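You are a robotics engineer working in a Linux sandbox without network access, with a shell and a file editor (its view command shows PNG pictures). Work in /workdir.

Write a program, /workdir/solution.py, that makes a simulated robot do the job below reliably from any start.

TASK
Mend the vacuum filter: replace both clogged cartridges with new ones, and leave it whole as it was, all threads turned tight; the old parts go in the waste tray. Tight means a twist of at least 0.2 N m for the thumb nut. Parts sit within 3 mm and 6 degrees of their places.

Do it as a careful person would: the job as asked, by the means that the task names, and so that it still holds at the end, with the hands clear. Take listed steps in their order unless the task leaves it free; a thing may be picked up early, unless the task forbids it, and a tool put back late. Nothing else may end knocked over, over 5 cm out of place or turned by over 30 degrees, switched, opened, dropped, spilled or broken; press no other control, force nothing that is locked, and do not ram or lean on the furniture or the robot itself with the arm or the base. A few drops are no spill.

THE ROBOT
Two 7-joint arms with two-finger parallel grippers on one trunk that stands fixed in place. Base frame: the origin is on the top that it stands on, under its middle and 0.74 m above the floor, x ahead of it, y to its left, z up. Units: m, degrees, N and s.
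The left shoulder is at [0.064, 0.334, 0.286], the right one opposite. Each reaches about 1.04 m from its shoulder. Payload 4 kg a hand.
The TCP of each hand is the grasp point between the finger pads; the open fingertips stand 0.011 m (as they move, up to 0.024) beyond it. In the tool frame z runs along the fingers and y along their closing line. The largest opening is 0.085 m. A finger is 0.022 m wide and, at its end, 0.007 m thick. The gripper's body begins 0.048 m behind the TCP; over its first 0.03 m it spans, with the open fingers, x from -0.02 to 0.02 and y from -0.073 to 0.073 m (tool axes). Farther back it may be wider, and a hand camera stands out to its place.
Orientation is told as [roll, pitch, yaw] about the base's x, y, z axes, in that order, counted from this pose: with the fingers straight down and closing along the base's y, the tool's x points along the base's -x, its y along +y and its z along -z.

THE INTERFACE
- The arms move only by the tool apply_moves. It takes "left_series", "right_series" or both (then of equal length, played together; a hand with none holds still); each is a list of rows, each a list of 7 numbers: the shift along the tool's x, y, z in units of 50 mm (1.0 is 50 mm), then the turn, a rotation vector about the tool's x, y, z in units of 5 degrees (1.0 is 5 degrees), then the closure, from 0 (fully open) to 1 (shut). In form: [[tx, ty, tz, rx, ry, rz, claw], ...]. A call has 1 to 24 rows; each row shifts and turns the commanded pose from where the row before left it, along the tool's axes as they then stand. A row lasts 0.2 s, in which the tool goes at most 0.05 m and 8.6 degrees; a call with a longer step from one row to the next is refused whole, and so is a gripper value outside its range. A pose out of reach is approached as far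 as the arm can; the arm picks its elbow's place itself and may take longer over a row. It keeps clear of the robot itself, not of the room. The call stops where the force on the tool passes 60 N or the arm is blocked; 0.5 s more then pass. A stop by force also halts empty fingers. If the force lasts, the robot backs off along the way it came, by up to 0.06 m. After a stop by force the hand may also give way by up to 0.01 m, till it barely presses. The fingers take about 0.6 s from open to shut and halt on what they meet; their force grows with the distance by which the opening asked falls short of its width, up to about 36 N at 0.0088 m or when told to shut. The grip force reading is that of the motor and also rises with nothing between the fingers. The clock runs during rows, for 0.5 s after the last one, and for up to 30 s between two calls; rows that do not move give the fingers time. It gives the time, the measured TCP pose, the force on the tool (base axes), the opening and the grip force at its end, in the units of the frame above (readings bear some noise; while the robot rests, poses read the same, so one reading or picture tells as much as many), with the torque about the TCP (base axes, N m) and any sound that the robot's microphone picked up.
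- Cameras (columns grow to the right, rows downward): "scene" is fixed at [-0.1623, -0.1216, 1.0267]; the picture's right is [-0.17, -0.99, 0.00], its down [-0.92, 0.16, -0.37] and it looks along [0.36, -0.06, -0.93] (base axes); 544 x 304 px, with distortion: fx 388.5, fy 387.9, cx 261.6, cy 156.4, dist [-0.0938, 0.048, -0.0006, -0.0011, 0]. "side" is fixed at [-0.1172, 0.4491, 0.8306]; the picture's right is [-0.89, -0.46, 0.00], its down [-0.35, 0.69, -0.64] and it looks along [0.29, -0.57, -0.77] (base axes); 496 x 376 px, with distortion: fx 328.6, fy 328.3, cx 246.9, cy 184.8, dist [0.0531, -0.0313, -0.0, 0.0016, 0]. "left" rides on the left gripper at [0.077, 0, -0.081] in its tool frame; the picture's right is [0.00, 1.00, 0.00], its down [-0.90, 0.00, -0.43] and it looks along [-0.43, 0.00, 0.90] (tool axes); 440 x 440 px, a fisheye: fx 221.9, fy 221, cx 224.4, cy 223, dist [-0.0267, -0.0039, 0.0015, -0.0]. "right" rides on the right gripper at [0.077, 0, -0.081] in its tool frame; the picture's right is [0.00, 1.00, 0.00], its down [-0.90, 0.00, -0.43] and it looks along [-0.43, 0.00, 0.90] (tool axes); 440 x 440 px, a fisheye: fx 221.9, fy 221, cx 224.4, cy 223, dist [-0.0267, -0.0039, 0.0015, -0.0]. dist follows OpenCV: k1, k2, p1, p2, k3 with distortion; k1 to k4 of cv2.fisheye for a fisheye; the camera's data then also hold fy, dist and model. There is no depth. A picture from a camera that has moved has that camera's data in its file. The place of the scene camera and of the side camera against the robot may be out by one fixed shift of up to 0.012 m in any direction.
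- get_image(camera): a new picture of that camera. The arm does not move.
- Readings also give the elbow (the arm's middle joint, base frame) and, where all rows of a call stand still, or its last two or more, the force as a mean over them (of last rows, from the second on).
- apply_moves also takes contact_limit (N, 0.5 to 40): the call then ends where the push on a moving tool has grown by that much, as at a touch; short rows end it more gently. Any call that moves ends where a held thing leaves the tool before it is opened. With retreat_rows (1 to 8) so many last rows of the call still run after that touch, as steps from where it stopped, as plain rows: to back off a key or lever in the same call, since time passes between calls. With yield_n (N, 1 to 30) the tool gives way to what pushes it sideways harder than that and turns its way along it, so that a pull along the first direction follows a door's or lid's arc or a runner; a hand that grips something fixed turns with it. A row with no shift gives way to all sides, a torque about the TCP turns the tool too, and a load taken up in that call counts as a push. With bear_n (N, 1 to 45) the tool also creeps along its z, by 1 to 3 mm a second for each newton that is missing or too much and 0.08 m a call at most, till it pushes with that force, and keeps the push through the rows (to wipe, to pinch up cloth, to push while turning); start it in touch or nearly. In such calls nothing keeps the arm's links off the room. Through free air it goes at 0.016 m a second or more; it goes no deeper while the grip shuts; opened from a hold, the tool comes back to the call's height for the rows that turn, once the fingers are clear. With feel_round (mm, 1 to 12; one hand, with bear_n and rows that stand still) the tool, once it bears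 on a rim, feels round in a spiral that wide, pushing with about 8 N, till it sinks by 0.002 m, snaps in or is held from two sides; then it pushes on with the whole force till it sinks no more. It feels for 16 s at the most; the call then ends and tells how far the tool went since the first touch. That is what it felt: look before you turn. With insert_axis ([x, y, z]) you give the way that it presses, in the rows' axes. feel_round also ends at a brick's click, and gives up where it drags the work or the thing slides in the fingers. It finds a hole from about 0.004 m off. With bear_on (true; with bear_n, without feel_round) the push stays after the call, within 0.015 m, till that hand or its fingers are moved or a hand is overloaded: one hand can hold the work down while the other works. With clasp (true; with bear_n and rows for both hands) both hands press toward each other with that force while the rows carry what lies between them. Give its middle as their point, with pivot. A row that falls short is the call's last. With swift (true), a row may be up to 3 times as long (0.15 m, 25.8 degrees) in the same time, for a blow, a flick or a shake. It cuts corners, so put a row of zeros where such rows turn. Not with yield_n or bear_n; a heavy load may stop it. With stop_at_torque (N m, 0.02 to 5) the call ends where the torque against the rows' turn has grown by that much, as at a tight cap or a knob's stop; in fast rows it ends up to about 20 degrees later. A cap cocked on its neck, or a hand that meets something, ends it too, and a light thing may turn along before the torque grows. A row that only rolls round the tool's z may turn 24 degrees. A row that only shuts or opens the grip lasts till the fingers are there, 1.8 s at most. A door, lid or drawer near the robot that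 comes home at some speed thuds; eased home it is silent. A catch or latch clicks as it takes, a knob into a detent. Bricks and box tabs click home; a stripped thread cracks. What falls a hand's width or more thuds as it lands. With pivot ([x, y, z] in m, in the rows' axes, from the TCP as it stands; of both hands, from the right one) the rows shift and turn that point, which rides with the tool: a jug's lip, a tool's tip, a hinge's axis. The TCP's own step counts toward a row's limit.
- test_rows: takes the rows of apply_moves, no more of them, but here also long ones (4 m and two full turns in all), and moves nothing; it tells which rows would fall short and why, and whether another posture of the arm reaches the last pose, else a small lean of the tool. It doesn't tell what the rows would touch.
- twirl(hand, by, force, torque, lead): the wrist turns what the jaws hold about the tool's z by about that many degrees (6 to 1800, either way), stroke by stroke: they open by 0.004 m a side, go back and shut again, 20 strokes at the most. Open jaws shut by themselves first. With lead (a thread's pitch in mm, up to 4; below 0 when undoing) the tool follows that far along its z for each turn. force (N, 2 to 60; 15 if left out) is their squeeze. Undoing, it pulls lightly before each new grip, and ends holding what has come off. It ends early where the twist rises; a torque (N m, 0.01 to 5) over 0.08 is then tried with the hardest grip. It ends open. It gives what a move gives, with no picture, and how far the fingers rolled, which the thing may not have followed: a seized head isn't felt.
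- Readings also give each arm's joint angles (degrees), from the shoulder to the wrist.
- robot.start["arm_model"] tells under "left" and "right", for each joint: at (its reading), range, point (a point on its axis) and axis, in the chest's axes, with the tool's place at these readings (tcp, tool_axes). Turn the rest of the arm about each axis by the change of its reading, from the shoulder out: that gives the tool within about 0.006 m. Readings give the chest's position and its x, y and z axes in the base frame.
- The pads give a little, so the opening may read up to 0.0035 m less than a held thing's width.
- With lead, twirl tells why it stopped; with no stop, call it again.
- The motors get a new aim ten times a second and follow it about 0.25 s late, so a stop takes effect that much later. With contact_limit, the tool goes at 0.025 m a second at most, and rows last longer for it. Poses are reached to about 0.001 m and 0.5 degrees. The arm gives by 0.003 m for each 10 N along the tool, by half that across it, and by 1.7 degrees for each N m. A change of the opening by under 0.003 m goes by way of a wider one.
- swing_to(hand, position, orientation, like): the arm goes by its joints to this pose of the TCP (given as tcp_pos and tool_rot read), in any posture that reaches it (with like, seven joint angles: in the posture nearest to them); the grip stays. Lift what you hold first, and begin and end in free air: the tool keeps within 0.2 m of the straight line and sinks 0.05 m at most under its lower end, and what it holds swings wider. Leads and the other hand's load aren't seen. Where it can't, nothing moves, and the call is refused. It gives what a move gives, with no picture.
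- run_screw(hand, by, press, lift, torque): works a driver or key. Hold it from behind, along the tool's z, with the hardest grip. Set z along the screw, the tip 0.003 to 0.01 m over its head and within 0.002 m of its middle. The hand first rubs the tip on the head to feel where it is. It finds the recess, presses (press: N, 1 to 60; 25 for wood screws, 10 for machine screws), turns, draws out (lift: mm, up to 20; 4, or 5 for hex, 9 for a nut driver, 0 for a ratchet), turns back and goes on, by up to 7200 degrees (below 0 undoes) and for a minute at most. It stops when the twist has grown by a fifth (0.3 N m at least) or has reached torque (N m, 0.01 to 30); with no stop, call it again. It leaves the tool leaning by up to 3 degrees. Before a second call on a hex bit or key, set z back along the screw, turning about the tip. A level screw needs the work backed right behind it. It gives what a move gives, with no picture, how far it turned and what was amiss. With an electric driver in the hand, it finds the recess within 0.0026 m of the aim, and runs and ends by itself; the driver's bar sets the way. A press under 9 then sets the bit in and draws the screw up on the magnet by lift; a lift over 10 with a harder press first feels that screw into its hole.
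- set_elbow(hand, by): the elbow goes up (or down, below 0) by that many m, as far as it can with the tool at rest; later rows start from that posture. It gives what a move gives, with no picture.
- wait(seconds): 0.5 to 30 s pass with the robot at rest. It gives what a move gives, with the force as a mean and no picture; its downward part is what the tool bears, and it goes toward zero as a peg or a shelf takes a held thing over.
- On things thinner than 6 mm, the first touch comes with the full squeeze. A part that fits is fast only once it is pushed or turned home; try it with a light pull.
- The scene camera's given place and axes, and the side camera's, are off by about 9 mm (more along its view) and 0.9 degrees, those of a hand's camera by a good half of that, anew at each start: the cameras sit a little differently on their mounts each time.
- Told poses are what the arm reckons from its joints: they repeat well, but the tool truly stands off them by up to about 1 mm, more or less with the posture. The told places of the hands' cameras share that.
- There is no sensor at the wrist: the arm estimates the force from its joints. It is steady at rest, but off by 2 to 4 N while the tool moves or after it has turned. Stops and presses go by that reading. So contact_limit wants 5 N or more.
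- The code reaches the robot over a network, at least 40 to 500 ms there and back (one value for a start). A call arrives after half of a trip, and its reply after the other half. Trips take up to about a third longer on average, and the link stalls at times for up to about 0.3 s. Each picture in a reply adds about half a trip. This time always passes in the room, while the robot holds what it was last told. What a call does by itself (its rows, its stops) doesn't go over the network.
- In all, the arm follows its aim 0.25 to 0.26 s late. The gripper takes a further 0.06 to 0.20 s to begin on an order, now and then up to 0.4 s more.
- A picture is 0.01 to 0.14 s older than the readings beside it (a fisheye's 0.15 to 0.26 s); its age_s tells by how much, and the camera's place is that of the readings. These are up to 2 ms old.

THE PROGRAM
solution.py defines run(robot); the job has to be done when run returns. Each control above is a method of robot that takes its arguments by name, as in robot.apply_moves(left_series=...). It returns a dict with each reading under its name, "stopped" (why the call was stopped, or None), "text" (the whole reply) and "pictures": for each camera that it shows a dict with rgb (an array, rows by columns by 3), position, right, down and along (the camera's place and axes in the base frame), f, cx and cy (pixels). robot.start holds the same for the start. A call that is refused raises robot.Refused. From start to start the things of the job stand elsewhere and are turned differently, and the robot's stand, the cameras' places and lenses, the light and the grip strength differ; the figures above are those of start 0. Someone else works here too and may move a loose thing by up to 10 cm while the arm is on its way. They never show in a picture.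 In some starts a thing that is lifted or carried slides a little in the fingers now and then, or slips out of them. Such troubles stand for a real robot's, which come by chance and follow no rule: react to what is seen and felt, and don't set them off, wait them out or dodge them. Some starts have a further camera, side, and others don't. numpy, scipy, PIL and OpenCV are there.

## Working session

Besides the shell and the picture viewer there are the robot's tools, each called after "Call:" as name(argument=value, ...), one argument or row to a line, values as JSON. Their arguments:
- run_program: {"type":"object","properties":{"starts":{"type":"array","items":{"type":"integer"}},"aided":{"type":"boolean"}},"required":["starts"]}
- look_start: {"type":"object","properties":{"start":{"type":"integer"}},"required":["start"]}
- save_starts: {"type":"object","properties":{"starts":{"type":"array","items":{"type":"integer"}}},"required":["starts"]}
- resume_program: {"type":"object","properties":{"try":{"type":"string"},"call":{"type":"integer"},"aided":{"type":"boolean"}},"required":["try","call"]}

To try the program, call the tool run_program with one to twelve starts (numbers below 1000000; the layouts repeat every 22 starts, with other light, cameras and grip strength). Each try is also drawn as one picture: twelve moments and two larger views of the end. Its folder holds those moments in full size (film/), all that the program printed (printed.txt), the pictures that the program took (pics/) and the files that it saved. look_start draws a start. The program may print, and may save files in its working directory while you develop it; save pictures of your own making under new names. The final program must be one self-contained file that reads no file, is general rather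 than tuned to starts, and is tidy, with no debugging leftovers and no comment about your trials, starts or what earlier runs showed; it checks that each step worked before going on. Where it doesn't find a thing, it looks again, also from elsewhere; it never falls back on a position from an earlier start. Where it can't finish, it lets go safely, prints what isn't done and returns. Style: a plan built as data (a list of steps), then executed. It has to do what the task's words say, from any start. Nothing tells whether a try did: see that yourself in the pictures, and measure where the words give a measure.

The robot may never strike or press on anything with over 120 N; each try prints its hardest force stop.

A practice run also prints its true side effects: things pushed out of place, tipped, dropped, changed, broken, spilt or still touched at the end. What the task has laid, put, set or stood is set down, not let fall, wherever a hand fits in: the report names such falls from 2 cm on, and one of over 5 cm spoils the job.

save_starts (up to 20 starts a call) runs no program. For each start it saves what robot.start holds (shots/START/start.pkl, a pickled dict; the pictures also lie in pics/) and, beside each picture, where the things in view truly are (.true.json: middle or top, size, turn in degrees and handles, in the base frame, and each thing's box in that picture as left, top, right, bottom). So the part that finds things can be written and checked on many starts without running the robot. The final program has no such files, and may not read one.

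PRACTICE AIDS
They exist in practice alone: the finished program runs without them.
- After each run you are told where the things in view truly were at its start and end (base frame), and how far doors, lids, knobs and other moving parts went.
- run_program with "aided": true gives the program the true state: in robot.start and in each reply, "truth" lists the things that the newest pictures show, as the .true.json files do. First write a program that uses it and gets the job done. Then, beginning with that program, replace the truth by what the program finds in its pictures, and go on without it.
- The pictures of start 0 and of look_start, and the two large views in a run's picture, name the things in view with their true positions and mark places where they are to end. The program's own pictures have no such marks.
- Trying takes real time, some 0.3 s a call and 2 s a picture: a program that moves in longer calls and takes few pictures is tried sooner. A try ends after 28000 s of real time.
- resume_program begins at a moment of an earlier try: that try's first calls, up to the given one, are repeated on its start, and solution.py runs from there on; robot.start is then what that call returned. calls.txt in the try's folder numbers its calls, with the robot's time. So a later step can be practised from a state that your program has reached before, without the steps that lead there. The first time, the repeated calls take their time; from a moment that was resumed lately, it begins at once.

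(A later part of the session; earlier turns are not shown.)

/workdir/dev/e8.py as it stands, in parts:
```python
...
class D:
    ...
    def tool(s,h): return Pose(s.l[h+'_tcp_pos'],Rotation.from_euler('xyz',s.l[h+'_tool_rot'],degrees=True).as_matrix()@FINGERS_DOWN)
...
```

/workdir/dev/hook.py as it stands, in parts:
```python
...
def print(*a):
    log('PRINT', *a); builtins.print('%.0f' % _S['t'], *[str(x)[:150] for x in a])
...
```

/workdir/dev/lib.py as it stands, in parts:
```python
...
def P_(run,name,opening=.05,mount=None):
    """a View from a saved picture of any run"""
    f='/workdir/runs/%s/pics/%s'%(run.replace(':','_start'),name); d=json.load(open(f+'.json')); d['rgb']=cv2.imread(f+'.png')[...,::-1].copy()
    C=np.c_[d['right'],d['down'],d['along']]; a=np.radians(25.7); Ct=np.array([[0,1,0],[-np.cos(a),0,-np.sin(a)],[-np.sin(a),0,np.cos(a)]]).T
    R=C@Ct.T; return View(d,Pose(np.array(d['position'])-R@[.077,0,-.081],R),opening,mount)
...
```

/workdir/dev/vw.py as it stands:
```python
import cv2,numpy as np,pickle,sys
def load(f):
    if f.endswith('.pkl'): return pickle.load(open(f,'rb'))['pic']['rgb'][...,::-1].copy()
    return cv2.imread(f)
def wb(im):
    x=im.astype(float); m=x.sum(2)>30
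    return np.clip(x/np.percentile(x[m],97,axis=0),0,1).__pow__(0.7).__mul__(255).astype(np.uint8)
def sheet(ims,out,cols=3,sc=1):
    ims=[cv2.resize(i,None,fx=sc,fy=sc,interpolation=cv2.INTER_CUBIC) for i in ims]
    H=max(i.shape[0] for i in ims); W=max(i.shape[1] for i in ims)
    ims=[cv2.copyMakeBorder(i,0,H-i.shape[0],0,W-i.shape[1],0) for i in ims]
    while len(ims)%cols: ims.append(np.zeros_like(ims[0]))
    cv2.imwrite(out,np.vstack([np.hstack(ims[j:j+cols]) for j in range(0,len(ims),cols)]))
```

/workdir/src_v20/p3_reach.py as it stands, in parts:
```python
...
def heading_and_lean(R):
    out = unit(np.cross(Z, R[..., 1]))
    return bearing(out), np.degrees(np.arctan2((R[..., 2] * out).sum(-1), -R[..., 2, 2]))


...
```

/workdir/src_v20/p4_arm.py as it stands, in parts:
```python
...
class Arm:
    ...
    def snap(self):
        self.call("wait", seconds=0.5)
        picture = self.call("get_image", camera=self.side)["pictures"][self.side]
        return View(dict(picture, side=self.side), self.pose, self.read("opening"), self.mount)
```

Call:
run_program(
  starts=[222,223,224,225,226,227,228,229,230,231,232],
)

```text
start 222: the program ran to its end; ended at 1977 s after 1073 calls; force stops 0; side effects: none; picture: runs/038_start222/film.png
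truly, at the start (base frame, m): filter manifold middle [0.149, 0.131, 0.058], turned -105.0 degrees; new cartridge middle [-0.002, -0.093, 0.028], turned -91.0 degrees; filter bowl middle [0.159, 0.172, 0.064], turned -105.0 degrees; new cartridge middle [0.156, -0.161, 0.028], turned -88.0 degrees; filter bowl middle [0.138, 0.091, 0.064], turned -105.0 degrees; filter yoke middle [0.149, 0.131, 0.104], turned -105.0 degrees; thumb nut middle [0.173, 0.222, 0.119], turned -105.0 degrees; thumb nut middle [0.125, 0.041, 0.119], turned -105.0 degrees; clogged cartridge middle [0.159, 0.172, 0.063], turned -105.0 degrees; clogged cartridge middle [0.138, 0.091, 0.063], turned -105.0 degrees; waste tray top [0.227, 0.43, 0.004], turned -107.0 degrees; leaflet middle [0.355, 0.076, 0.133], turned -94.0 degrees; waste tray middle [0.227, 0.43, 0.015], turned -107.0 degrees; door lever middle [0.464, 0.861, 0.281], turned to -0.0 degrees (shut 0.0, open 40.0)
truly, at the end (base frame, m): filter manifold middle [0.149, 0.13, 0.058], turned -106.0 degrees; new cartridge middle [0.137, 0.09, 0.063], turned -93.0 degrees; filter bowl middle [0.161, 0.171, 0.064], turned -136.0 degrees; new cartridge middle [0.16, 0.171, 0.063], turned -75.0 degrees; filter bowl middle [0.137, 0.09, 0.064], turned 179.0 degrees; filter yoke middle [0.149, 0.131, 0.104], turned -106.0 degrees; thumb nut middle [0.175, 0.221, 0.119], turned -135.0 degrees; thumb nut middle [0.123, 0.04, 0.119], turned 107.0 degrees; clogged cartridge middle [0.238, 0.47, 0.032], turned -46.0 degrees; clogged cartridge middle [0.214, 0.392, 0.032], turned -75.0 degrees; waste tray top [0.227, 0.431, 0.004], turned -107.0 degrees; leaflet middle [0.355, 0.076, 0.133], turned -94.0 degrees
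truly, parts that move: door lever turns from 0 (shut) to 40 (open) degrees: -0 at the start, -0 to -0 on the way, -0 at the end; brown mailer left back ear turns from 90 (shut) to 0 (open) degrees: 0 at the start, 0 to 0 on the way, 0 at the end; brown mailer left lid wing turns from 90 (shut) to 0 (open) degrees: 0 at the start, 0 to 0 on the way, 0 at the end
put the first clogged cartridge in the tray: tray has been moved
nut 2 is tight: 0.56 N m
nut 1 is tight: 0.67 N m
The filter is mended.

start 223: the program ran to its end; ended at 2085 s after 969 calls; force stops 0; side effects: none; picture: runs/038_start223/film.png
truly, at the start (base frame, m): filter manifold middle [0.148, -0.016, 0.058], turned -96.0 degrees; new cartridge middle [-0.001, -0.102, 0.028], turned -124.0 degrees; filter bowl middle [0.152, 0.026, 0.064], turned -96.0 degrees; new cartridge middle [0.027, -0.186, 0.028], turned -105.0 degrees; filter bowl middle [0.143, -0.057, 0.064], turned -96.0 degrees; filter yoke middle [0.148, -0.016, 0.104], turned -96.0 degrees; thumb nut middle [0.157, 0.078, 0.119], turned -96.0 degrees; thumb nut middle [0.138, -0.109, 0.119], turned -96.0 degrees; clogged cartridge middle [0.152, 0.026, 0.063], turned -96.0 degrees; clogged cartridge middle [0.143, -0.057, 0.063], turned -96.0 degrees; waste tray top [0.263, 0.329, 0.004], turned -99.0 degrees; leaflet middle [0.358, -0.023, 0.133], turned -91.0 degrees; waste tray middle [0.263, 0.329, 0.015], turned -99.0 degrees; door lever middle [0.464, 0.761, 0.281], turned to -0.0 degrees (shut 0.0, open 40.0)
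truly, at the end (base frame, m): filter manifold middle [0.142, -0.015, 0.058], turned -96.0 degrees; new cartridge middle [0.137, -0.056, 0.063], turned -108.0 degrees; filter bowl middle [0.147, 0.027, 0.064], turned 95.0 degrees; new cartridge middle [0.146, 0.027, 0.063], turned -90.0 degrees; filter bowl middle [0.137, -0.056, 0.064], turned -139.0 degrees; filter yoke middle [0.142, -0.014, 0.104], turned -96.0 degrees; thumb nut middle [0.152, 0.079, 0.119], turned 19.0 degrees; thumb nut middle [0.131, -0.108, 0.119], turned 54.0 degrees; clogged cartridge middle [0.269, 0.369, 0.032], turned -157.0 degrees; clogged cartridge middle [0.253, 0.287, 0.032], turned -111.0 degrees; waste tray top [0.263, 0.329, 0.004], turned -99.0 degrees; leaflet middle [0.358, -0.023, 0.133], turned -91.0 degrees
truly, parts that move: door lever turns from 0 (shut) to 40 (open) degrees: -0 at the start, -0 to -0 on the way, -0 at the end; brown mailer left inner wall turns from 90 (shut) to 0 (open) degrees: 0 at the start, 0 to 0 on the way, 0 at the end; brown mailer left wall top turns from 90 (shut) to 0 (open) degrees: -0 at the start, -0 to -0 on the way, -0 at the end
nut 2 is tight: 0.54 N m
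nut 1 is tight: 0.49 N m
The filter is mended.

start 224: the program ran to its end; ended at 1877 s after 1064 calls; force stops 0; side effects: none; picture: runs/038_start224/film.png
truly, at the start (base frame, m): filter manifold middle [0.168, -0.056, 0.058], turned -84.0 degrees; new cartridge middle [0.025, -0.246, 0.028], turned -119.0 degrees; filter bowl middle [0.164, -0.015, 0.064], turned -84.0 degrees; new cartridge middle [0.136, -0.418, 0.028], turned -109.0 degrees; filter bowl middle [0.172, -0.098, 0.064], turned -84.0 degrees; filter yoke middle [0.168, -0.056, 0.104], turned -84.0 degrees; thumb nut middle [0.158, 0.037, 0.119], turned -84.0 degrees; thumb nut middle [0.178, -0.15, 0.119], turned -84.0 degrees; clogged cartridge middle [0.164, -0.015, 0.063], turned -84.0 degrees; clogged cartridge middle [0.172, -0.098, 0.063], turned -84.0 degrees; waste tray top [0.252, 0.198, 0.004], turned -97.0 degrees; leaflet middle [0.399, -0.154, 0.133], turned -90.0 degrees; waste tray middle [0.252, 0.198, 0.015], turned -97.0 degrees
truly, at the end (base frame, m): filter manifold middle [0.171, -0.052, 0.058], turned -81.0 degrees; new cartridge middle [0.164, -0.011, 0.063], turned 170.0 degrees; filter bowl middle [0.164, -0.011, 0.064], turned -50.0 degrees; new cartridge middle [0.178, -0.094, 0.063], turned -121.0 degrees; filter bowl middle [0.178, -0.093, 0.064], turned -81.0 degrees; filter yoke middle [0.172, -0.053, 0.104], turned -81.0 degrees; thumb nut middle [0.156, 0.04, 0.119], turned -23.0 degrees; thumb nut middle [0.187, -0.145, 0.119], turned -126.0 degrees; clogged cartridge middle [0.246, 0.159, 0.032], turned -113.0 degrees; clogged cartridge middle [0.257, 0.238, 0.032], turned -84.0 degrees; waste tray top [0.252,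 0.198, 0.004], turned -97.0 degrees; waste tray middle [0.252, 0.198, 0.015], turned -97.0 degrees
truly, parts that move: door lever turns from 0 (shut) to 40 (open) degrees: -0 at the start, -0 to -0 on the way, -0 at the end
fit the first new cartridge: new cartridge 1 is not where it was
nut 2 is tight: 0.56 N m
nut 1 is tight: 0.38 N m
The filter is mended.

start 225: the program ran to its end; ended at 1863 s after 1007 calls; force stops 0; side effects: none; picture: runs/038_start225/film.png
truly, at the start (base frame, m): filter manifold middle [0.178, 0.102, 0.058], turned -81.0 degrees; new cartridge middle [0.158, -0.126, 0.028], turned -70.0 degrees; filter bowl middle [0.171, 0.144, 0.064], turned -81.0 degrees; new cartridge middle [0.199, -0.201, 0.028], turned -76.0 degrees; filter bowl middle [0.185, 0.061, 0.064], turned -81.0 degrees; filter yoke middle [0.178, 0.102, 0.104], turned -81.0 degrees; thumb nut middle [0.163, 0.195, 0.119], turned -81.0 degrees; thumb nut middle [0.193, 0.009, 0.119], turned -81.0 degrees; clogged cartridge middle [0.171, 0.144, 0.063], turned -81.0 degrees; clogged cartridge middle [0.185, 0.061, 0.063], turned -81.0 degrees; waste tray top [0.275, 0.353, 0.004], turned -112.0 degrees; leaflet middle [0.393, 0.017, 0.133], turned -88.0 degrees; door lever middle [0.464, 0.861, 0.281], turned to -0.0 degrees (shut 0.0, open 40.0); waste tray middle [0.275, 0.353, 0.015], turned -112.0 degrees
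truly, at the end (base frame, m): filter manifold middle [0.176, 0.1, 0.058], turned -79.0 degrees; new cartridge middle [0.183, 0.06, 0.063], turned -144.0 degrees; filter bowl middle [0.168, 0.142, 0.064], turned -20.0 degrees; new cartridge middle [0.168, 0.142, 0.063], turned -59.0 degrees; filter bowl middle [0.183, 0.059, 0.064], turned -79.0 degrees; filter yoke middle [0.175, 0.1, 0.104], turned -80.0 degrees; thumb nut middle [0.159, 0.193, 0.119], turned -155.0 degrees; thumb nut middle [0.193, 0.008, 0.119], turned 111.0 degrees; clogged cartridge middle [0.291, 0.391, 0.032], turned -141.0 degrees; clogged cartridge middle [0.258, 0.316, 0.032], turned 40.0 degrees; waste tray top [0.275, 0.353, 0.004], turned -112.0 degrees; leaflet middle [0.393, 0.017, 0.133], turned -88.0 degrees
truly, parts that move: door lever turns from 0 (shut) to 40 (open) degrees: -0 at the start, -0 to -0 on the way, -0 at the end; brown mailer left lid wing turns from 90 (shut) to 0 (open) degrees: 0 at the start, 0 to 0 on the way, 0 at the end; brown mailer left inner wall turns from 90 (shut) to 0 (open) degrees: 0 at the start, 0 to 0 on the way, 0 at the end; brown mailer left wall top turns from 90 (shut) to 0 (open) degrees: -0 at the start, -0 to -0 on the way, -0 at the end; brown mailer left outer wall turns from 90 (shut) to 0 (open) degrees: -0 at the start, -0 to -0 on the way, -0 at the end; brown mailer left back ear turns from 90 (shut) to 0 (open) degrees: 0 at the start, 0 to 0 on the way, 0 at the end
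nut 2 is tight: 0.44 N m
nut 1 is tight: 0.63 N m
The filter is mended.

start 226: the program ran to its end; ended at 1291 s after 741 calls; force stops 0; side effects: none; picture: runs/038_start226/film.png
truly, at the start (base frame, m): filter manifold middle [0.163, -0.062, 0.058], turned -63.0 degrees; new cartridge middle [-0.021, -0.257, 0.028], turned -74.0 degrees; filter bowl middle [0.144, -0.025, 0.064], turned -63.0 degrees; new cartridge middle [0.175, -0.273, 0.028], turned -58.0 degrees; filter bowl middle [0.182, -0.1, 0.064], turned -63.0 degrees; filter yoke middle [0.163, -0.062, 0.104], turned -63.0 degrees; thumb nut middle [0.12, 0.021, 0.119], turned -63.0 degrees; thumb nut middle [0.205, -0.146, 0.119], turned -63.0 degrees; clogged cartridge middle [0.144, -0.025, 0.063], turned -63.0 degrees; clogged cartridge middle [0.182, -0.1, 0.063], turned -63.0 degrees; waste tray top [0.202, 0.18, 0.004], turned -90.0 degrees; leaflet middle [0.4, -0.126, 0.133], turned -85.0 degrees; waste tray middle [0.202, 0.18, 0.015], turned -90.0 degrees
truly, at the end (base frame, m): filter manifold middle [0.164, -0.061, 0.058], turned -64.0 degrees; new cartridge middle [0.145, -0.024, 0.063], turned -134.0 degrees; filter bowl middle [0.049, 0.065, 0.028], turned 53.0 degrees; new cartridge middle [0.182, -0.099, 0.063], turned -104.0 degrees; filter bowl middle [0.182, -0.099, 0.064], turned -152.0 degrees; filter yoke middle [0.34, 0.24, 0.006], turned -63.0 degrees; thumb nut middle [0.072, 0.094, 0.012], turned 153.0 degrees; thumb nut middle [0.051, -0.112, 0.009], turned -119.0 degrees; clogged cartridge middle [0.202, 0.221, 0.032], turned -108.0 degrees; clogged cartridge middle [0.201, 0.141, 0.032], turned -64.0 degrees; waste tray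 top [0.202, 0.18, 0.004], turned -90.0 degrees; waste tray middle [0.202, 0.18, 0.015], turned -90.0 degrees
truly, parts that move: door lever turns from 0 (shut) to 40 (open) degrees: -0 at the start, -0 to -0 on the way, -0 at the end
unscrew the second thumb nut: nut 2 slipped out of the fingers
unscrew the second thumb nut: the right arm was stopped: stopped in row 1 (right hand): the held thing left the tool; the commanded pose is now the measured one
put the second bowl back: bowl 2 did not go home
put the second bowl back: bowl 2 did not come to rest at the height of its place
put the second bowl back: bowl 2 did not come to rest at the height of its place
put the second bowl back: bowl 2 did not come to rest at the height of its place
put the second bowl back: bowl 2 did not come to rest at the height of its place
put the second bowl back: bowl 2 did not come to rest at the height of its place
put the second bowl back: bowl 2 did not come to rest at the height of its place
put the second bowl back: bowl 2 did not come to rest at the height of its place
put the second bowl back: bowl 2 did not come to rest at the height of its place
put the second bowl back: bowl 2 slipped out of the fingers
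put the second bowl back: nut 2 has been moved
put the second bowl back: no hand could get at nut 2
Not done: put the second bowl back; put the yoke back; screw the first thumb nut on; screw the second thumb nut on; tighten the second thumb nut; tighten the first thumb nut; look the filter over

start 227: the program ran to its end; ended at 1626 s after 934 calls; force stops 0; side effects: none; picture: runs/038_start227/film.png
truly, at the start (base frame, m): filter manifold middle [0.173, -0.049, 0.058], turned -67.0 degrees; new cartridge middle [0.14, -0.27, 0.028], turned -101.0 degrees; filter bowl middle [0.156, -0.01, 0.064], turned -67.0 degrees; new cartridge middle [0.155, -0.334, 0.028], turned -74.0 degrees; filter bowl middle [0.189, -0.088, 0.064], turned -67.0 degrees; filter yoke middle [0.173, -0.049, 0.104], turned -67.0 degrees; thumb nut middle [0.136, 0.037, 0.119], turned -67.0 degrees; thumb nut middle [0.209, -0.136, 0.119], turned -67.0 degrees; clogged cartridge middle [0.156, -0.01, 0.063], turned -67.0 degrees; clogged cartridge middle [0.189, -0.088, 0.063], turned -67.0 degrees; waste tray top [0.217, 0.232, 0.004], turned -84.0 degrees; leaflet middle [0.41, -0.049, 0.133], turned -89.0 degrees; waste tray middle [0.217, 0.232, 0.015], turned -84.0 degrees
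truly, at the end (base frame, m): filter manifold middle [0.174, -0.05, 0.058], turned -68.0 degrees; new cartridge middle [0.157, -0.011, 0.063], turned -160.0 degrees; filter bowl middle [0.157, -0.011, 0.064], turned -53.0 degrees; new cartridge middle [0.19, -0.089, 0.063], turned -134.0 degrees; filter bowl middle [0.19, -0.089, 0.064], turned -68.0 degrees; filter yoke middle [0.173, -0.05, 0.104], turned -68.0 degrees; thumb nut middle [0.138, 0.037, 0.119], turned 8.0 degrees; thumb nut middle [0.21, -0.137, 0.119], turned 147.0 degrees; clogged cartridge middle [0.212, 0.274, 0.032], turned -97.0 degrees; clogged cartridge middle [0.222, 0.194, 0.032], turned -83.0 degrees; waste tray top [0.217, 0.232, 0.004], turned -84.0 degrees; leaflet middle [0.41, -0.049, 0.133], turned -89.0 degrees
truly, parts that move: door lever turns from 0 (shut) to 40 (open) degrees: -0 at the start, -0 to -0 on the way, -0 at the end
lift off the yoke: the right hand has no free way
nut 2 is tight: 0.50 N m
nut 1 is tight: 0.42 N m
The filter is mended.

start 228: the program ran to its end; ended at 1610 s after 906 calls; force stops 0; side effects: none; picture: runs/038_start228/film.png
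truly, at the start (base frame, m): filter manifold middle [0.16, 0.051, 0.058], turned -110.0 degrees; new cartridge middle [0.011, -0.117, 0.028], turned -118.0 degrees; filter bowl middle [0.174, 0.091, 0.064], turned -110.0 degrees; new cartridge middle [0.013, -0.23, 0.028], turned -105.0 degrees; filter bowl middle [0.145, 0.012, 0.064], turned -110.0 degrees; filter yoke middle [0.16, 0.051, 0.104], turned -110.0 degrees; thumb nut middle [0.192, 0.139, 0.119], turned -110.0 degrees; thumb nut middle [0.128, -0.037, 0.119], turned -110.0 degrees; clogged cartridge middle [0.174, 0.091, 0.063], turned -110.0 degrees; clogged cartridge middle [0.145, 0.012, 0.063], turned -110.0 degrees; waste tray top [0.225, 0.345, 0.004], turned -90.0 degrees; leaflet middle [0.413, 0.105, 0.133], turned -87.0 degrees; door lever middle [0.464, 0.812, 0.281], turned to -0.0 degrees (shut 0.0, open 40.0); waste tray middle [0.225, 0.345, 0.015], turned -90.0 degrees
truly, at the end (base frame, m): filter manifold middle [0.159, 0.05, 0.058], turned -111.0 degrees; new cartridge middle [0.174, 0.089, 0.063], turned -134.0 degrees; filter bowl middle [0.174, 0.089, 0.064], turned -96.0 degrees; new cartridge middle [0.145, 0.011, 0.063], turned -106.0 degrees; filter bowl middle [0.145, 0.011, 0.064], turned 174.0 degrees; filter yoke middle [0.16, 0.05, 0.104], turned -111.0 degrees; thumb nut middle [0.193, 0.138, 0.119], turned 21.0 degrees; thumb nut middle [0.126, -0.037, 0.119], turned 65.0 degrees; clogged cartridge middle [0.226, 0.385, 0.032], turned -65.0 degrees; clogged cartridge middle [0.224, 0.305, 0.032], turned -65.0 degrees; waste tray top [0.225, 0.345, 0.004], turned -90.0 degrees; leaflet middle [0.413, 0.105, 0.133], turned -87.0 degrees
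truly, parts that move: door lever turns from 0 (shut) to 40 (open) degrees: -0 at the start, -0 to -0 on the way, -0 at the end; brown mailer left inner wall turns from 90 (shut) to 0 (open) degrees: 0 at the start, 0 to 0 on the way, 0 at the end; brown mailer left outer wall turns from 90 (shut) to 0 (open) degrees: -0 at the start, -0 to -0 on the way, -0 at the end; brown mailer left back ear turns from 90 (shut) to 0 (open) degrees: 0 at the start, 0 to 0 on the way, 0 at the end
nut 2 is tight: 0.41 N m
nut 1 is tight: 0.54 N m
The filter is mended.

start 229: the program ran to its end; ended at 1831 s after 916 calls; force stops 0; side effects: none; picture: runs/038_start229/film.png
truly, at the start (base frame, m): filter manifold middle [0.163, 0.016, 0.058], turned -92.0 degrees; new cartridge middle [0.033, -0.148, 0.028], turned -77.0 degrees; filter bowl middle [0.164, 0.058, 0.064], turned -92.0 degrees; new cartridge middle [0.077, -0.236, 0.028], turned -123.0 degrees; filter bowl middle [0.162, -0.026, 0.064], turned -92.0 degrees; filter yoke middle [0.163, 0.016, 0.104], turned -92.0 degrees; thumb nut middle [0.166, 0.11, 0.119], turned -92.0 degrees; thumb nut middle [0.16, -0.078, 0.119], turned -92.0 degrees; clogged cartridge middle [0.164, 0.058, 0.063], turned -92.0 degrees; clogged cartridge middle [0.162, -0.026, 0.063], turned -92.0 degrees; waste tray top [0.217, 0.321, 0.004], turned -99.0 degrees; leaflet middle [0.417, 0.045, 0.133], turned -88.0 degrees; waste tray middle [0.217, 0.321, 0.015], turned -99.0 degrees; door lever middle [0.464, 0.761, 0.281], turned to -0.0 degrees (shut 0.0, open 40.0)
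truly, at the end (base frame, m): filter manifold middle [0.161, 0.016, 0.058], turned -92.0 degrees; new cartridge middle [0.16, -0.026, 0.063], turned 13.0 degrees; filter bowl middle [0.162, 0.059, 0.064], turned -107.0 degrees; new cartridge middle [0.162, 0.058, 0.063], turned -159.0 degrees; filter bowl middle [0.16, -0.026, 0.064], turned -32.0 degrees; filter yoke middle [0.16, 0.016, 0.104], turned -92.0 degrees; thumb nut middle [0.164, 0.11, 0.119], turned 53.0 degrees; thumb nut middle [0.158, -0.078, 0.119], turned 179.0 degrees; clogged cartridge middle [0.224, 0.362, 0.032], turned -137.0 degrees; clogged cartridge middle [0.211, 0.278, 0.032], turned -92.0 degrees; waste tray top [0.217, 0.322, 0.004], turned -99.0 degrees; leaflet middle [0.417, 0.045, 0.133], turned -88.0 degrees
truly, parts that move: door lever turns from 0 (shut) to 40 (open) degrees: -0 at the start, -0 to -0 on the way, -0 at the end; brown mailer left inner wall turns from 90 (shut) to 0 (open) degrees: 0 at the start, 0 to 0 on the way, 0 at the end; brown mailer left wall top turns from 90 (shut) to 0 (open) degrees: -0 at the start, -0 to -0 on the way, -0 at the end
fit the second new cartridge: new cartridge 2 slipped out of the fingers
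fit the second new cartridge: new cartridge 2 has been moved
nut 2 is tight: 0.39 N m
nut 1 is tight: 0.51 N m
The filter is mended.

start 230: the program ran to its end; ended at 2079 s after 956 calls; force stops 0; side effects: none; picture: runs/038_start230/film.png
truly, at the start (base frame, m): filter manifold middle [0.169, -0.023, 0.058], turned -92.0 degrees; new cartridge middle [0.019, -0.214, 0.028], turned -77.0 degrees; filter bowl middle [0.171, 0.019, 0.064], turned -92.0 degrees; new cartridge middle [-0.005, -0.139, 0.028], turned -84.0 degrees; filter bowl middle [0.167, -0.065, 0.064], turned -92.0 degrees; filter yoke middle [0.169, -0.023, 0.104], turned -92.0 degrees; thumb nut middle [0.173, 0.07, 0.119], turned -92.0 degrees; thumb nut middle [0.166, -0.117, 0.119], turned -92.0 degrees; clogged cartridge middle [0.171, 0.019, 0.063], turned -92.0 degrees; clogged cartridge middle [0.167, -0.065, 0.063], turned -92.0 degrees; waste tray top [0.314, 0.303, 0.004], turned -100.0 degrees; leaflet middle [0.355, -0.048, 0.133], turned -96.0 degrees; waste tray middle [0.314, 0.303, 0.015], turned -100.0 degrees
truly, at the end (base frame, m): filter manifold middle [0.17, -0.023, 0.058], turned -92.0 degrees; new cartridge middle [0.172, 0.019, 0.063], turned -120.0 degrees; filter bowl middle [0.171, 0.019, 0.064], turned 151.0 degrees; new cartridge middle [0.168, -0.065, 0.063], turned -41.0 degrees; filter bowl middle [0.168, -0.065, 0.064], turned -47.0 degrees; filter yoke middle [0.047, 0.032, 0.006], turned -92.0 degrees; thumb nut middle [0.131, 0.161, 0.009], turned -160.0 degrees; thumb nut middle [0.214, -0.318, 0.009], turned -164.0 degrees; clogged cartridge middle [0.32, 0.34, 0.032], turned -135.0 degrees; clogged cartridge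 middle [0.306, 0.263, 0.032], turned 36.0 degrees; waste tray top [0.314, 0.303, 0.004], turned -100.0 degrees; leaflet middle [0.355, -0.048, 0.133], turned -96.0 degrees; waste tray middle [0.314, 0.303, 0.015], turned -100.0 degrees
truly, parts that move: door lever turns from 0 (shut) to 40 (open) degrees: -0 at the start, -0 to -0 on the way, -0 at the end; brown mailer left inner wall turns from 90 (shut) to 0 (open) degrees: 0 at the start, 0 to 0 on the way, 0 at the end; brown mailer left wall top turns from 90 (shut) to 0 (open) degrees: -0 at the start, -0 to -0 on the way, -0 at the end
lift off the second bowl: bowl 2 slipped out of the fingers
fit the first new cartridge: new cartridge 1 has been moved
put the yoke back: yoke slipped out of the fingers
put the yoke back: the fingers did not find yoke
put the yoke back: no hand could get at yoke
put the yoke back: no hand could get at yoke
put the yoke back: no hand could get at yoke
put the yoke back: yoke is nowhere to be seen
put the yoke back: no hand could get at yoke
put the yoke back: no hand could get at yoke
put the yoke back: yoke is nowhere to be seen
put the yoke back: no hand could get at yoke
put the yoke back: no hand could get at yoke
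put the yoke back: yoke is nowhere to be seen
Not done: put the yoke back; screw the first thumb nut on; screw the second thumb nut on; tighten the second thumb nut; tighten the first thumb nut; look the filter over

start 231: the program ran to its end; ended at 796 s after 454 calls; force stops 0; side effects: twin old is still touched; picture: runs/038_start231/film.png
truly, at the start (base frame, m): filter manifold middle [0.194, 0.139, 0.058], turned -99.0 degrees; new cartridge middle [0.168, -0.141, 0.028], turned -108.0 degrees; filter bowl middle [0.2, 0.181, 0.064], turned -99.0 degrees; new cartridge middle [0.073, -0.224, 0.028], turned -82.0 degrees; filter bowl middle [0.188, 0.098, 0.064], turned -99.0 degrees; filter yoke middle [0.194, 0.139, 0.104], turned -99.0 degrees; thumb nut middle [0.208, 0.232, 0.119], turned -99.0 degrees; thumb nut middle [0.18, 0.047, 0.119], turned -99.0 degrees; clogged cartridge middle [0.2, 0.181, 0.063], turned -99.0 degrees; clogged cartridge middle [0.188, 0.098, 0.063], turned -99.0 degrees; waste tray top [0.21, 0.423, 0.004], turned -72.0 degrees; leaflet middle [0.413, 0.145, 0.133], turned -92.0 degrees; door lever middle [0.464, 0.862, 0.281], turned to -0.0 degrees (shut 0.0, open 40.0); waste tray middle [0.21, 0.423, 0.015], turned -72.0 degrees
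truly, at the end (base frame, m): filter manifold middle [0.194, 0.139, 0.058], turned -99.0 degrees; new cartridge middle [0.168, -0.141, 0.028], turned -108.0 degrees; filter bowl middle [0.26, 0.304, 0.034], turned -114.0 degrees; new cartridge middle [0.073, -0.224, 0.028], turned -82.0 degrees; filter bowl middle [0.02, 0.193, 0.034], turned 155.0 degrees; filter yoke middle [0.421, -0.225, 0.006], turned -114.0 degrees; thumb nut middle [0.068, 0.143, 0.009], turned -152.0 degrees; thumb nut middle [0.371, -0.146, 0.009], turned -158.0 degrees; clogged cartridge middle [0.2, 0.18, 0.063], turned -99.0 degrees; clogged cartridge middle [0.101, 0.193, 0.028], turned -14.0 degrees; waste tray top [0.21, 0.424, 0.004], turned -72.0 degrees; waste tray middle [0.21, 0.424, 0.015], turned -72.0 degrees; leaflet middle [0.413, 0.145, 0.133], turned -92.0 degrees
truly, parts that move: door lever turns from 0 (shut) to 40 (open) degrees: -0 at the start, -0 to -0 on the way, -0 at the end
put the first clogged cartridge in the tray: old cartridge 1 did not come to rest at the height of its place
put the first clogged cartridge in the tray: old cartridge 1 did not come to rest at the height of its place
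put the first clogged cartridge in the tray: old cartridge 1 did not come to rest at the height of its place
put the first clogged cartridge in the tray: old cartridge 1 did not come to rest at the height of its place
put the first clogged cartridge in the tray: old cartridge 1 did not come to rest at the height of its place
put the first clogged cartridge in the tray: old cartridge 1 did not come to rest at the height of its place
put the first clogged cartridge in the tray: old cartridge 1 did not come to rest at the height of its place
put the first clogged cartridge in the tray: old cartridge 1 did not come to rest at the height of its place
put the first clogged cartridge in the tray: old cartridge 1 did not come to rest at the height of its place
put the first clogged cartridge in the tray: old cartridge 1 did not come to rest at the height of its place
put the first clogged cartridge in the tray: old cartridge 1 did not come to rest at the height of its place
put the first clogged cartridge in the tray: old cartridge 1 did not come to rest at the height of its place
letting go: old cartridge 1 did not come to rest at the height of its place
letting go: old cartridge 1 did not come to rest at the height of its place
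letting go: old cartridge 1 did not come to rest at the height of its place
Not done: put the first clogged cartridge in the tray; put the second clogged cartridge in the tray; fit the first new cartridge; fit the second new cartridge; put the first bowl back; put the second bowl back; put the yoke back; screw the first thumb nut on; screw the second thumb nut on; tighten the second thumb nut; tighten the first thumb nut; look the filter over

start 232: the program ran to its end; ended at 1726 s after 1006 calls; force stops 0; side effects: none; picture: runs/038_start232/film.png
truly, at the start (base frame, m): filter manifold middle [0.181, 0.139, 0.058], turned -99.0 degrees; new cartridge middle [0.08, -0.079, 0.028], turned -122.0 degrees; filter bowl middle [0.187, 0.18, 0.064], turned -99.0 degrees; new cartridge middle [0.191, -0.091, 0.028], turned -93.0 degrees; filter bowl middle [0.174, 0.097, 0.064], turned -99.0 degrees; filter yoke middle [0.181, 0.139, 0.104], turned -99.0 degrees; thumb nut middle [0.195, 0.231, 0.119], turned -99.0 degrees; thumb nut middle [0.166, 0.046, 0.119], turned -99.0 degrees; clogged cartridge middle [0.187, 0.18, 0.063], turned -99.0 degrees; clogged cartridge middle [0.174, 0.097, 0.063], turned -99.0 degrees; waste tray top [0.224, 0.423, 0.004], turned -53.0 degrees; leaflet middle [0.415, 0.082, 0.133], turned -90.0 degrees; door lever middle [0.464, 0.862, 0.281], turned to -0.0 degrees (shut 0.0, open 40.0); waste tray middle [0.224, 0.423, 0.015], turned -53.0 degrees
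truly, at the end (base frame, m): filter manifold middle [0.184, 0.139, 0.058], turned -99.0 degrees; new cartridge middle [0.177, 0.098, 0.063], turned -138.0 degrees; filter bowl middle [0.191, 0.181, 0.064], turned -84.0 degrees; new cartridge middle [0.191, 0.181, 0.063], turned -153.0 degrees; filter bowl middle [0.177, 0.097, 0.064], turned -100.0 degrees; filter yoke middle [0.184, 0.139, 0.104], turned -99.0 degrees; thumb nut middle [0.199, 0.232, 0.119], turned -107.0 degrees; thumb nut middle [0.168, 0.046, 0.119], turned 151.0 degrees; clogged cartridge middle [0.2, 0.453, 0.032], turned -9.0 degrees; clogged cartridge middle [0.249, 0.389, 0.032], turned 97.0 degrees; waste tray top [0.224, 0.423, 0.004], turned -53.0 degrees; leaflet middle [0.415, 0.082, 0.133], turned -90.0 degrees
truly, parts that move: door lever turns from 0 (shut) to 40 (open) degrees: -0 at the start, -0 to -0 on the way, -0 at the end
nut 2 is tight: 0.39 N m
nut 1 is tight: 0.47 N m
The filter is mended.
```

```bash
cd /workdir/dev; cat > lp.py <<'E'
from lib import *
run=sys.argv[1]; N=sorted((os.path.basename(f)[:-4] for f in glob.glob('/workdir/runs/%s/pics/*.png'%run.replace(':','_start'))),key=lambda n:int(n.split('_')[0]))
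N=[n for n in N if not n.startswith('000')]
C=[l.split() for l in open('/workdir/runs/%s/calls.txt'%run.replace(':','_start')) if 'get_image' in l]
for i,(n,c) in list(enumerate(zip(N,C)))[int(sys.argv[2]):int(sys.argv[3])]:
    v=P_(run,n); print(i,n,'call',c[0],c[1],v.tool.p.round(3),np.round(heading_and_lean(v.tool.R)))
E
sed -i '1i import os' lp.py; python3 lp.py 038:231 28 40; echo; python3 lp.py 038:226 14 26; python3 lp.py 038:226 56 80; echo; python3 lp.py 038:230 58 72
```

```text
28 372_right call 330 617.3 [0.187 0.1   0.135] [-60.  10.]
29 389_right call 346 641.8 [0.22  0.384 0.2  ] [90. 10.]
30 396_right call 353 651.7 [0.221 0.385 0.199] [90. 10.]
31 403_right call 360 661.6 [0.221 0.385 0.199] [90. 10.]
32 411_right call 367 671.2 [0.222 0.384 0.199] [90. 10.]
33 418_right call 374 681.0 [0.222 0.385 0.199] [90. 10.]
34 425_right call 381 690.8 [0.222 0.385 0.199] [90. 10.]
35 432_right call 388 700.4 [0.222 0.385 0.199] [90. 10.]
36 440_right call 395 710.1 [0.222 0.385 0.2  ] [90. 10.]
37 447_right call 402 719.7 [0.222 0.385 0.199] [90. 10.]
38 454_right call 409 729.6 [0.222 0.386 0.2  ] [90. 10.]
39 461_right call 416 739.5 [0.222 0.385 0.2  ] [90. 10.]

14 199_right call 167 346.4 [0.122 0.02  0.172] [120.   0.]
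15 264_right call 226 493.0 [0.068 0.112 0.199] [99.  0.]
16 272_right call 234 504.7 [0.184 0.134 0.339] [135.   0.]
17 277_right call 239 514.5 [0.066 0.119 0.199] [120. -10.]
18 284_right call 245 519.7 [0.065 0.119 0.062] [120. -10.]
19 295_right call 256 533.9 [0.065 0.118 0.199] [120. -10.]
20 304_right call 264 546.7 [0.066 0.118 0.087] [120. -10.]
21 310_right call 270 554.0 [ 0.165 -0.061  0.199] [117.   0.]
22 313_right call 273 556.2 [ 0.165 -0.062  0.154] [117.   0.]
23 326_right call 286 572.4 [0.341 0.24  0.199] [117.   0.]
24 335_right call 294 584.5 [0.341 0.24  0.081] [117.   0.]
25 342_right call 301 594.6 [ 0.183 -0.098  0.199] [ 90. -10.]
56 621_left call 570 1001.2 [ 0.144 -0.023  0.119] [-30.  -0.]
57 638_left call 586 1026.7 [0.229 0.032 0.201] [30. -0.]
58 642_left call 590 1030.1 [0.227 0.032 0.114] [30.  0.]
59 652_left call 600 1046.1 [ 0.182 -0.099  0.201] [-30.  -0.]
60 656_left call 604 1049.8 [ 0.181 -0.098  0.164] [-30.   0.]
61 687_right call 634 1107.0 [0.021 0.192 0.199] [-120.    0.]
62 691_right call 638 1110.2 [0.021 0.193 0.112] [-120.    0.]
63 710_right call 656 1143.2 [ 0.145 -0.022  0.199] [-45.  -0.]
64 713_right call 659 1145.9 [ 0.145 -0.024  0.161] [-45.  -0.]
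65 726_right call 672 1180.2 [0.021 0.176 0.199] [-45.   0.]
66 733_right call 679 1190.5 [0.021 0.176 0.199] [-45.   0.]
67 741_right call 686 1200.5 [0.021 0.176 0.199] [-45.   0.]
68 748_right call 693 1210.5 [0.021 0.176 0.199] [-45.  -0.]
69 755_right call 700 1220.5 [0.021 0.177 0.199] [-45.   0.]
70 762_right call 707 1230.4 [0.02  0.176 0.199] [-45.  -0.]
71 769_right call 714 1240.3 [0.02  0.176 0.199] [-45.   0.]
72 776_right call 721 1250.2 [0.021 0.176 0.199] [-45.  -0.]
73 783_right call 728 1260.2 [0.021 0.176 0.199] [-45.  -0.]
74 793_right call 737 1281.4 [0.061 0.07  0.339] [180.   0.]
75 796_right call 740 1283.8 [0.061 0.07  0.339] [180.   0.]

58 651_right call 597 1102.4 [0.18  0.224 0.112] [-15.   0.]
59 660_right call 606 1118.6 [0.171 0.019 0.199] [-60.   0.]
60 665_right call 611 1123.5 [0.171 0.019 0.161] [-60.   0.]
61 683_right call 628 1159.5 [0.066 0.112 0.199] [103.   0.]
62 686_right call 631 1162.7 [0.066 0.113 0.056] [103.   0.]
63 698_right call 643 1179.2 [ 0.169 -0.023  0.199] [88.  0.]
64 701_right call 646 1185.3 [ 0.169 -0.023  0.154] [87.  0.]
65 712_right call 657 1208.2 [ 0.145 -0.011  0.339] [165.  -0.]
66 717_right call 661 1218.5 [ 0.127 -0.079  0.339] [45.  0.]
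67 721_right call 665 1233.4 [ 0.144 -0.011  0.34 ] [165.   0.]
68 724_right call 668 1237.5 [0.162 0.056 0.339] [165.   0.]
69 727_right call 671 1246.9 [0.184 0.134 0.339] [135.   0.]
70 731_right call 675 1255.6 [ 0.127 -0.079  0.339] [165.   0.]
71 735_right call 679 1268.6 [ 0.189 -0.104  0.339] [60.  1.]
```

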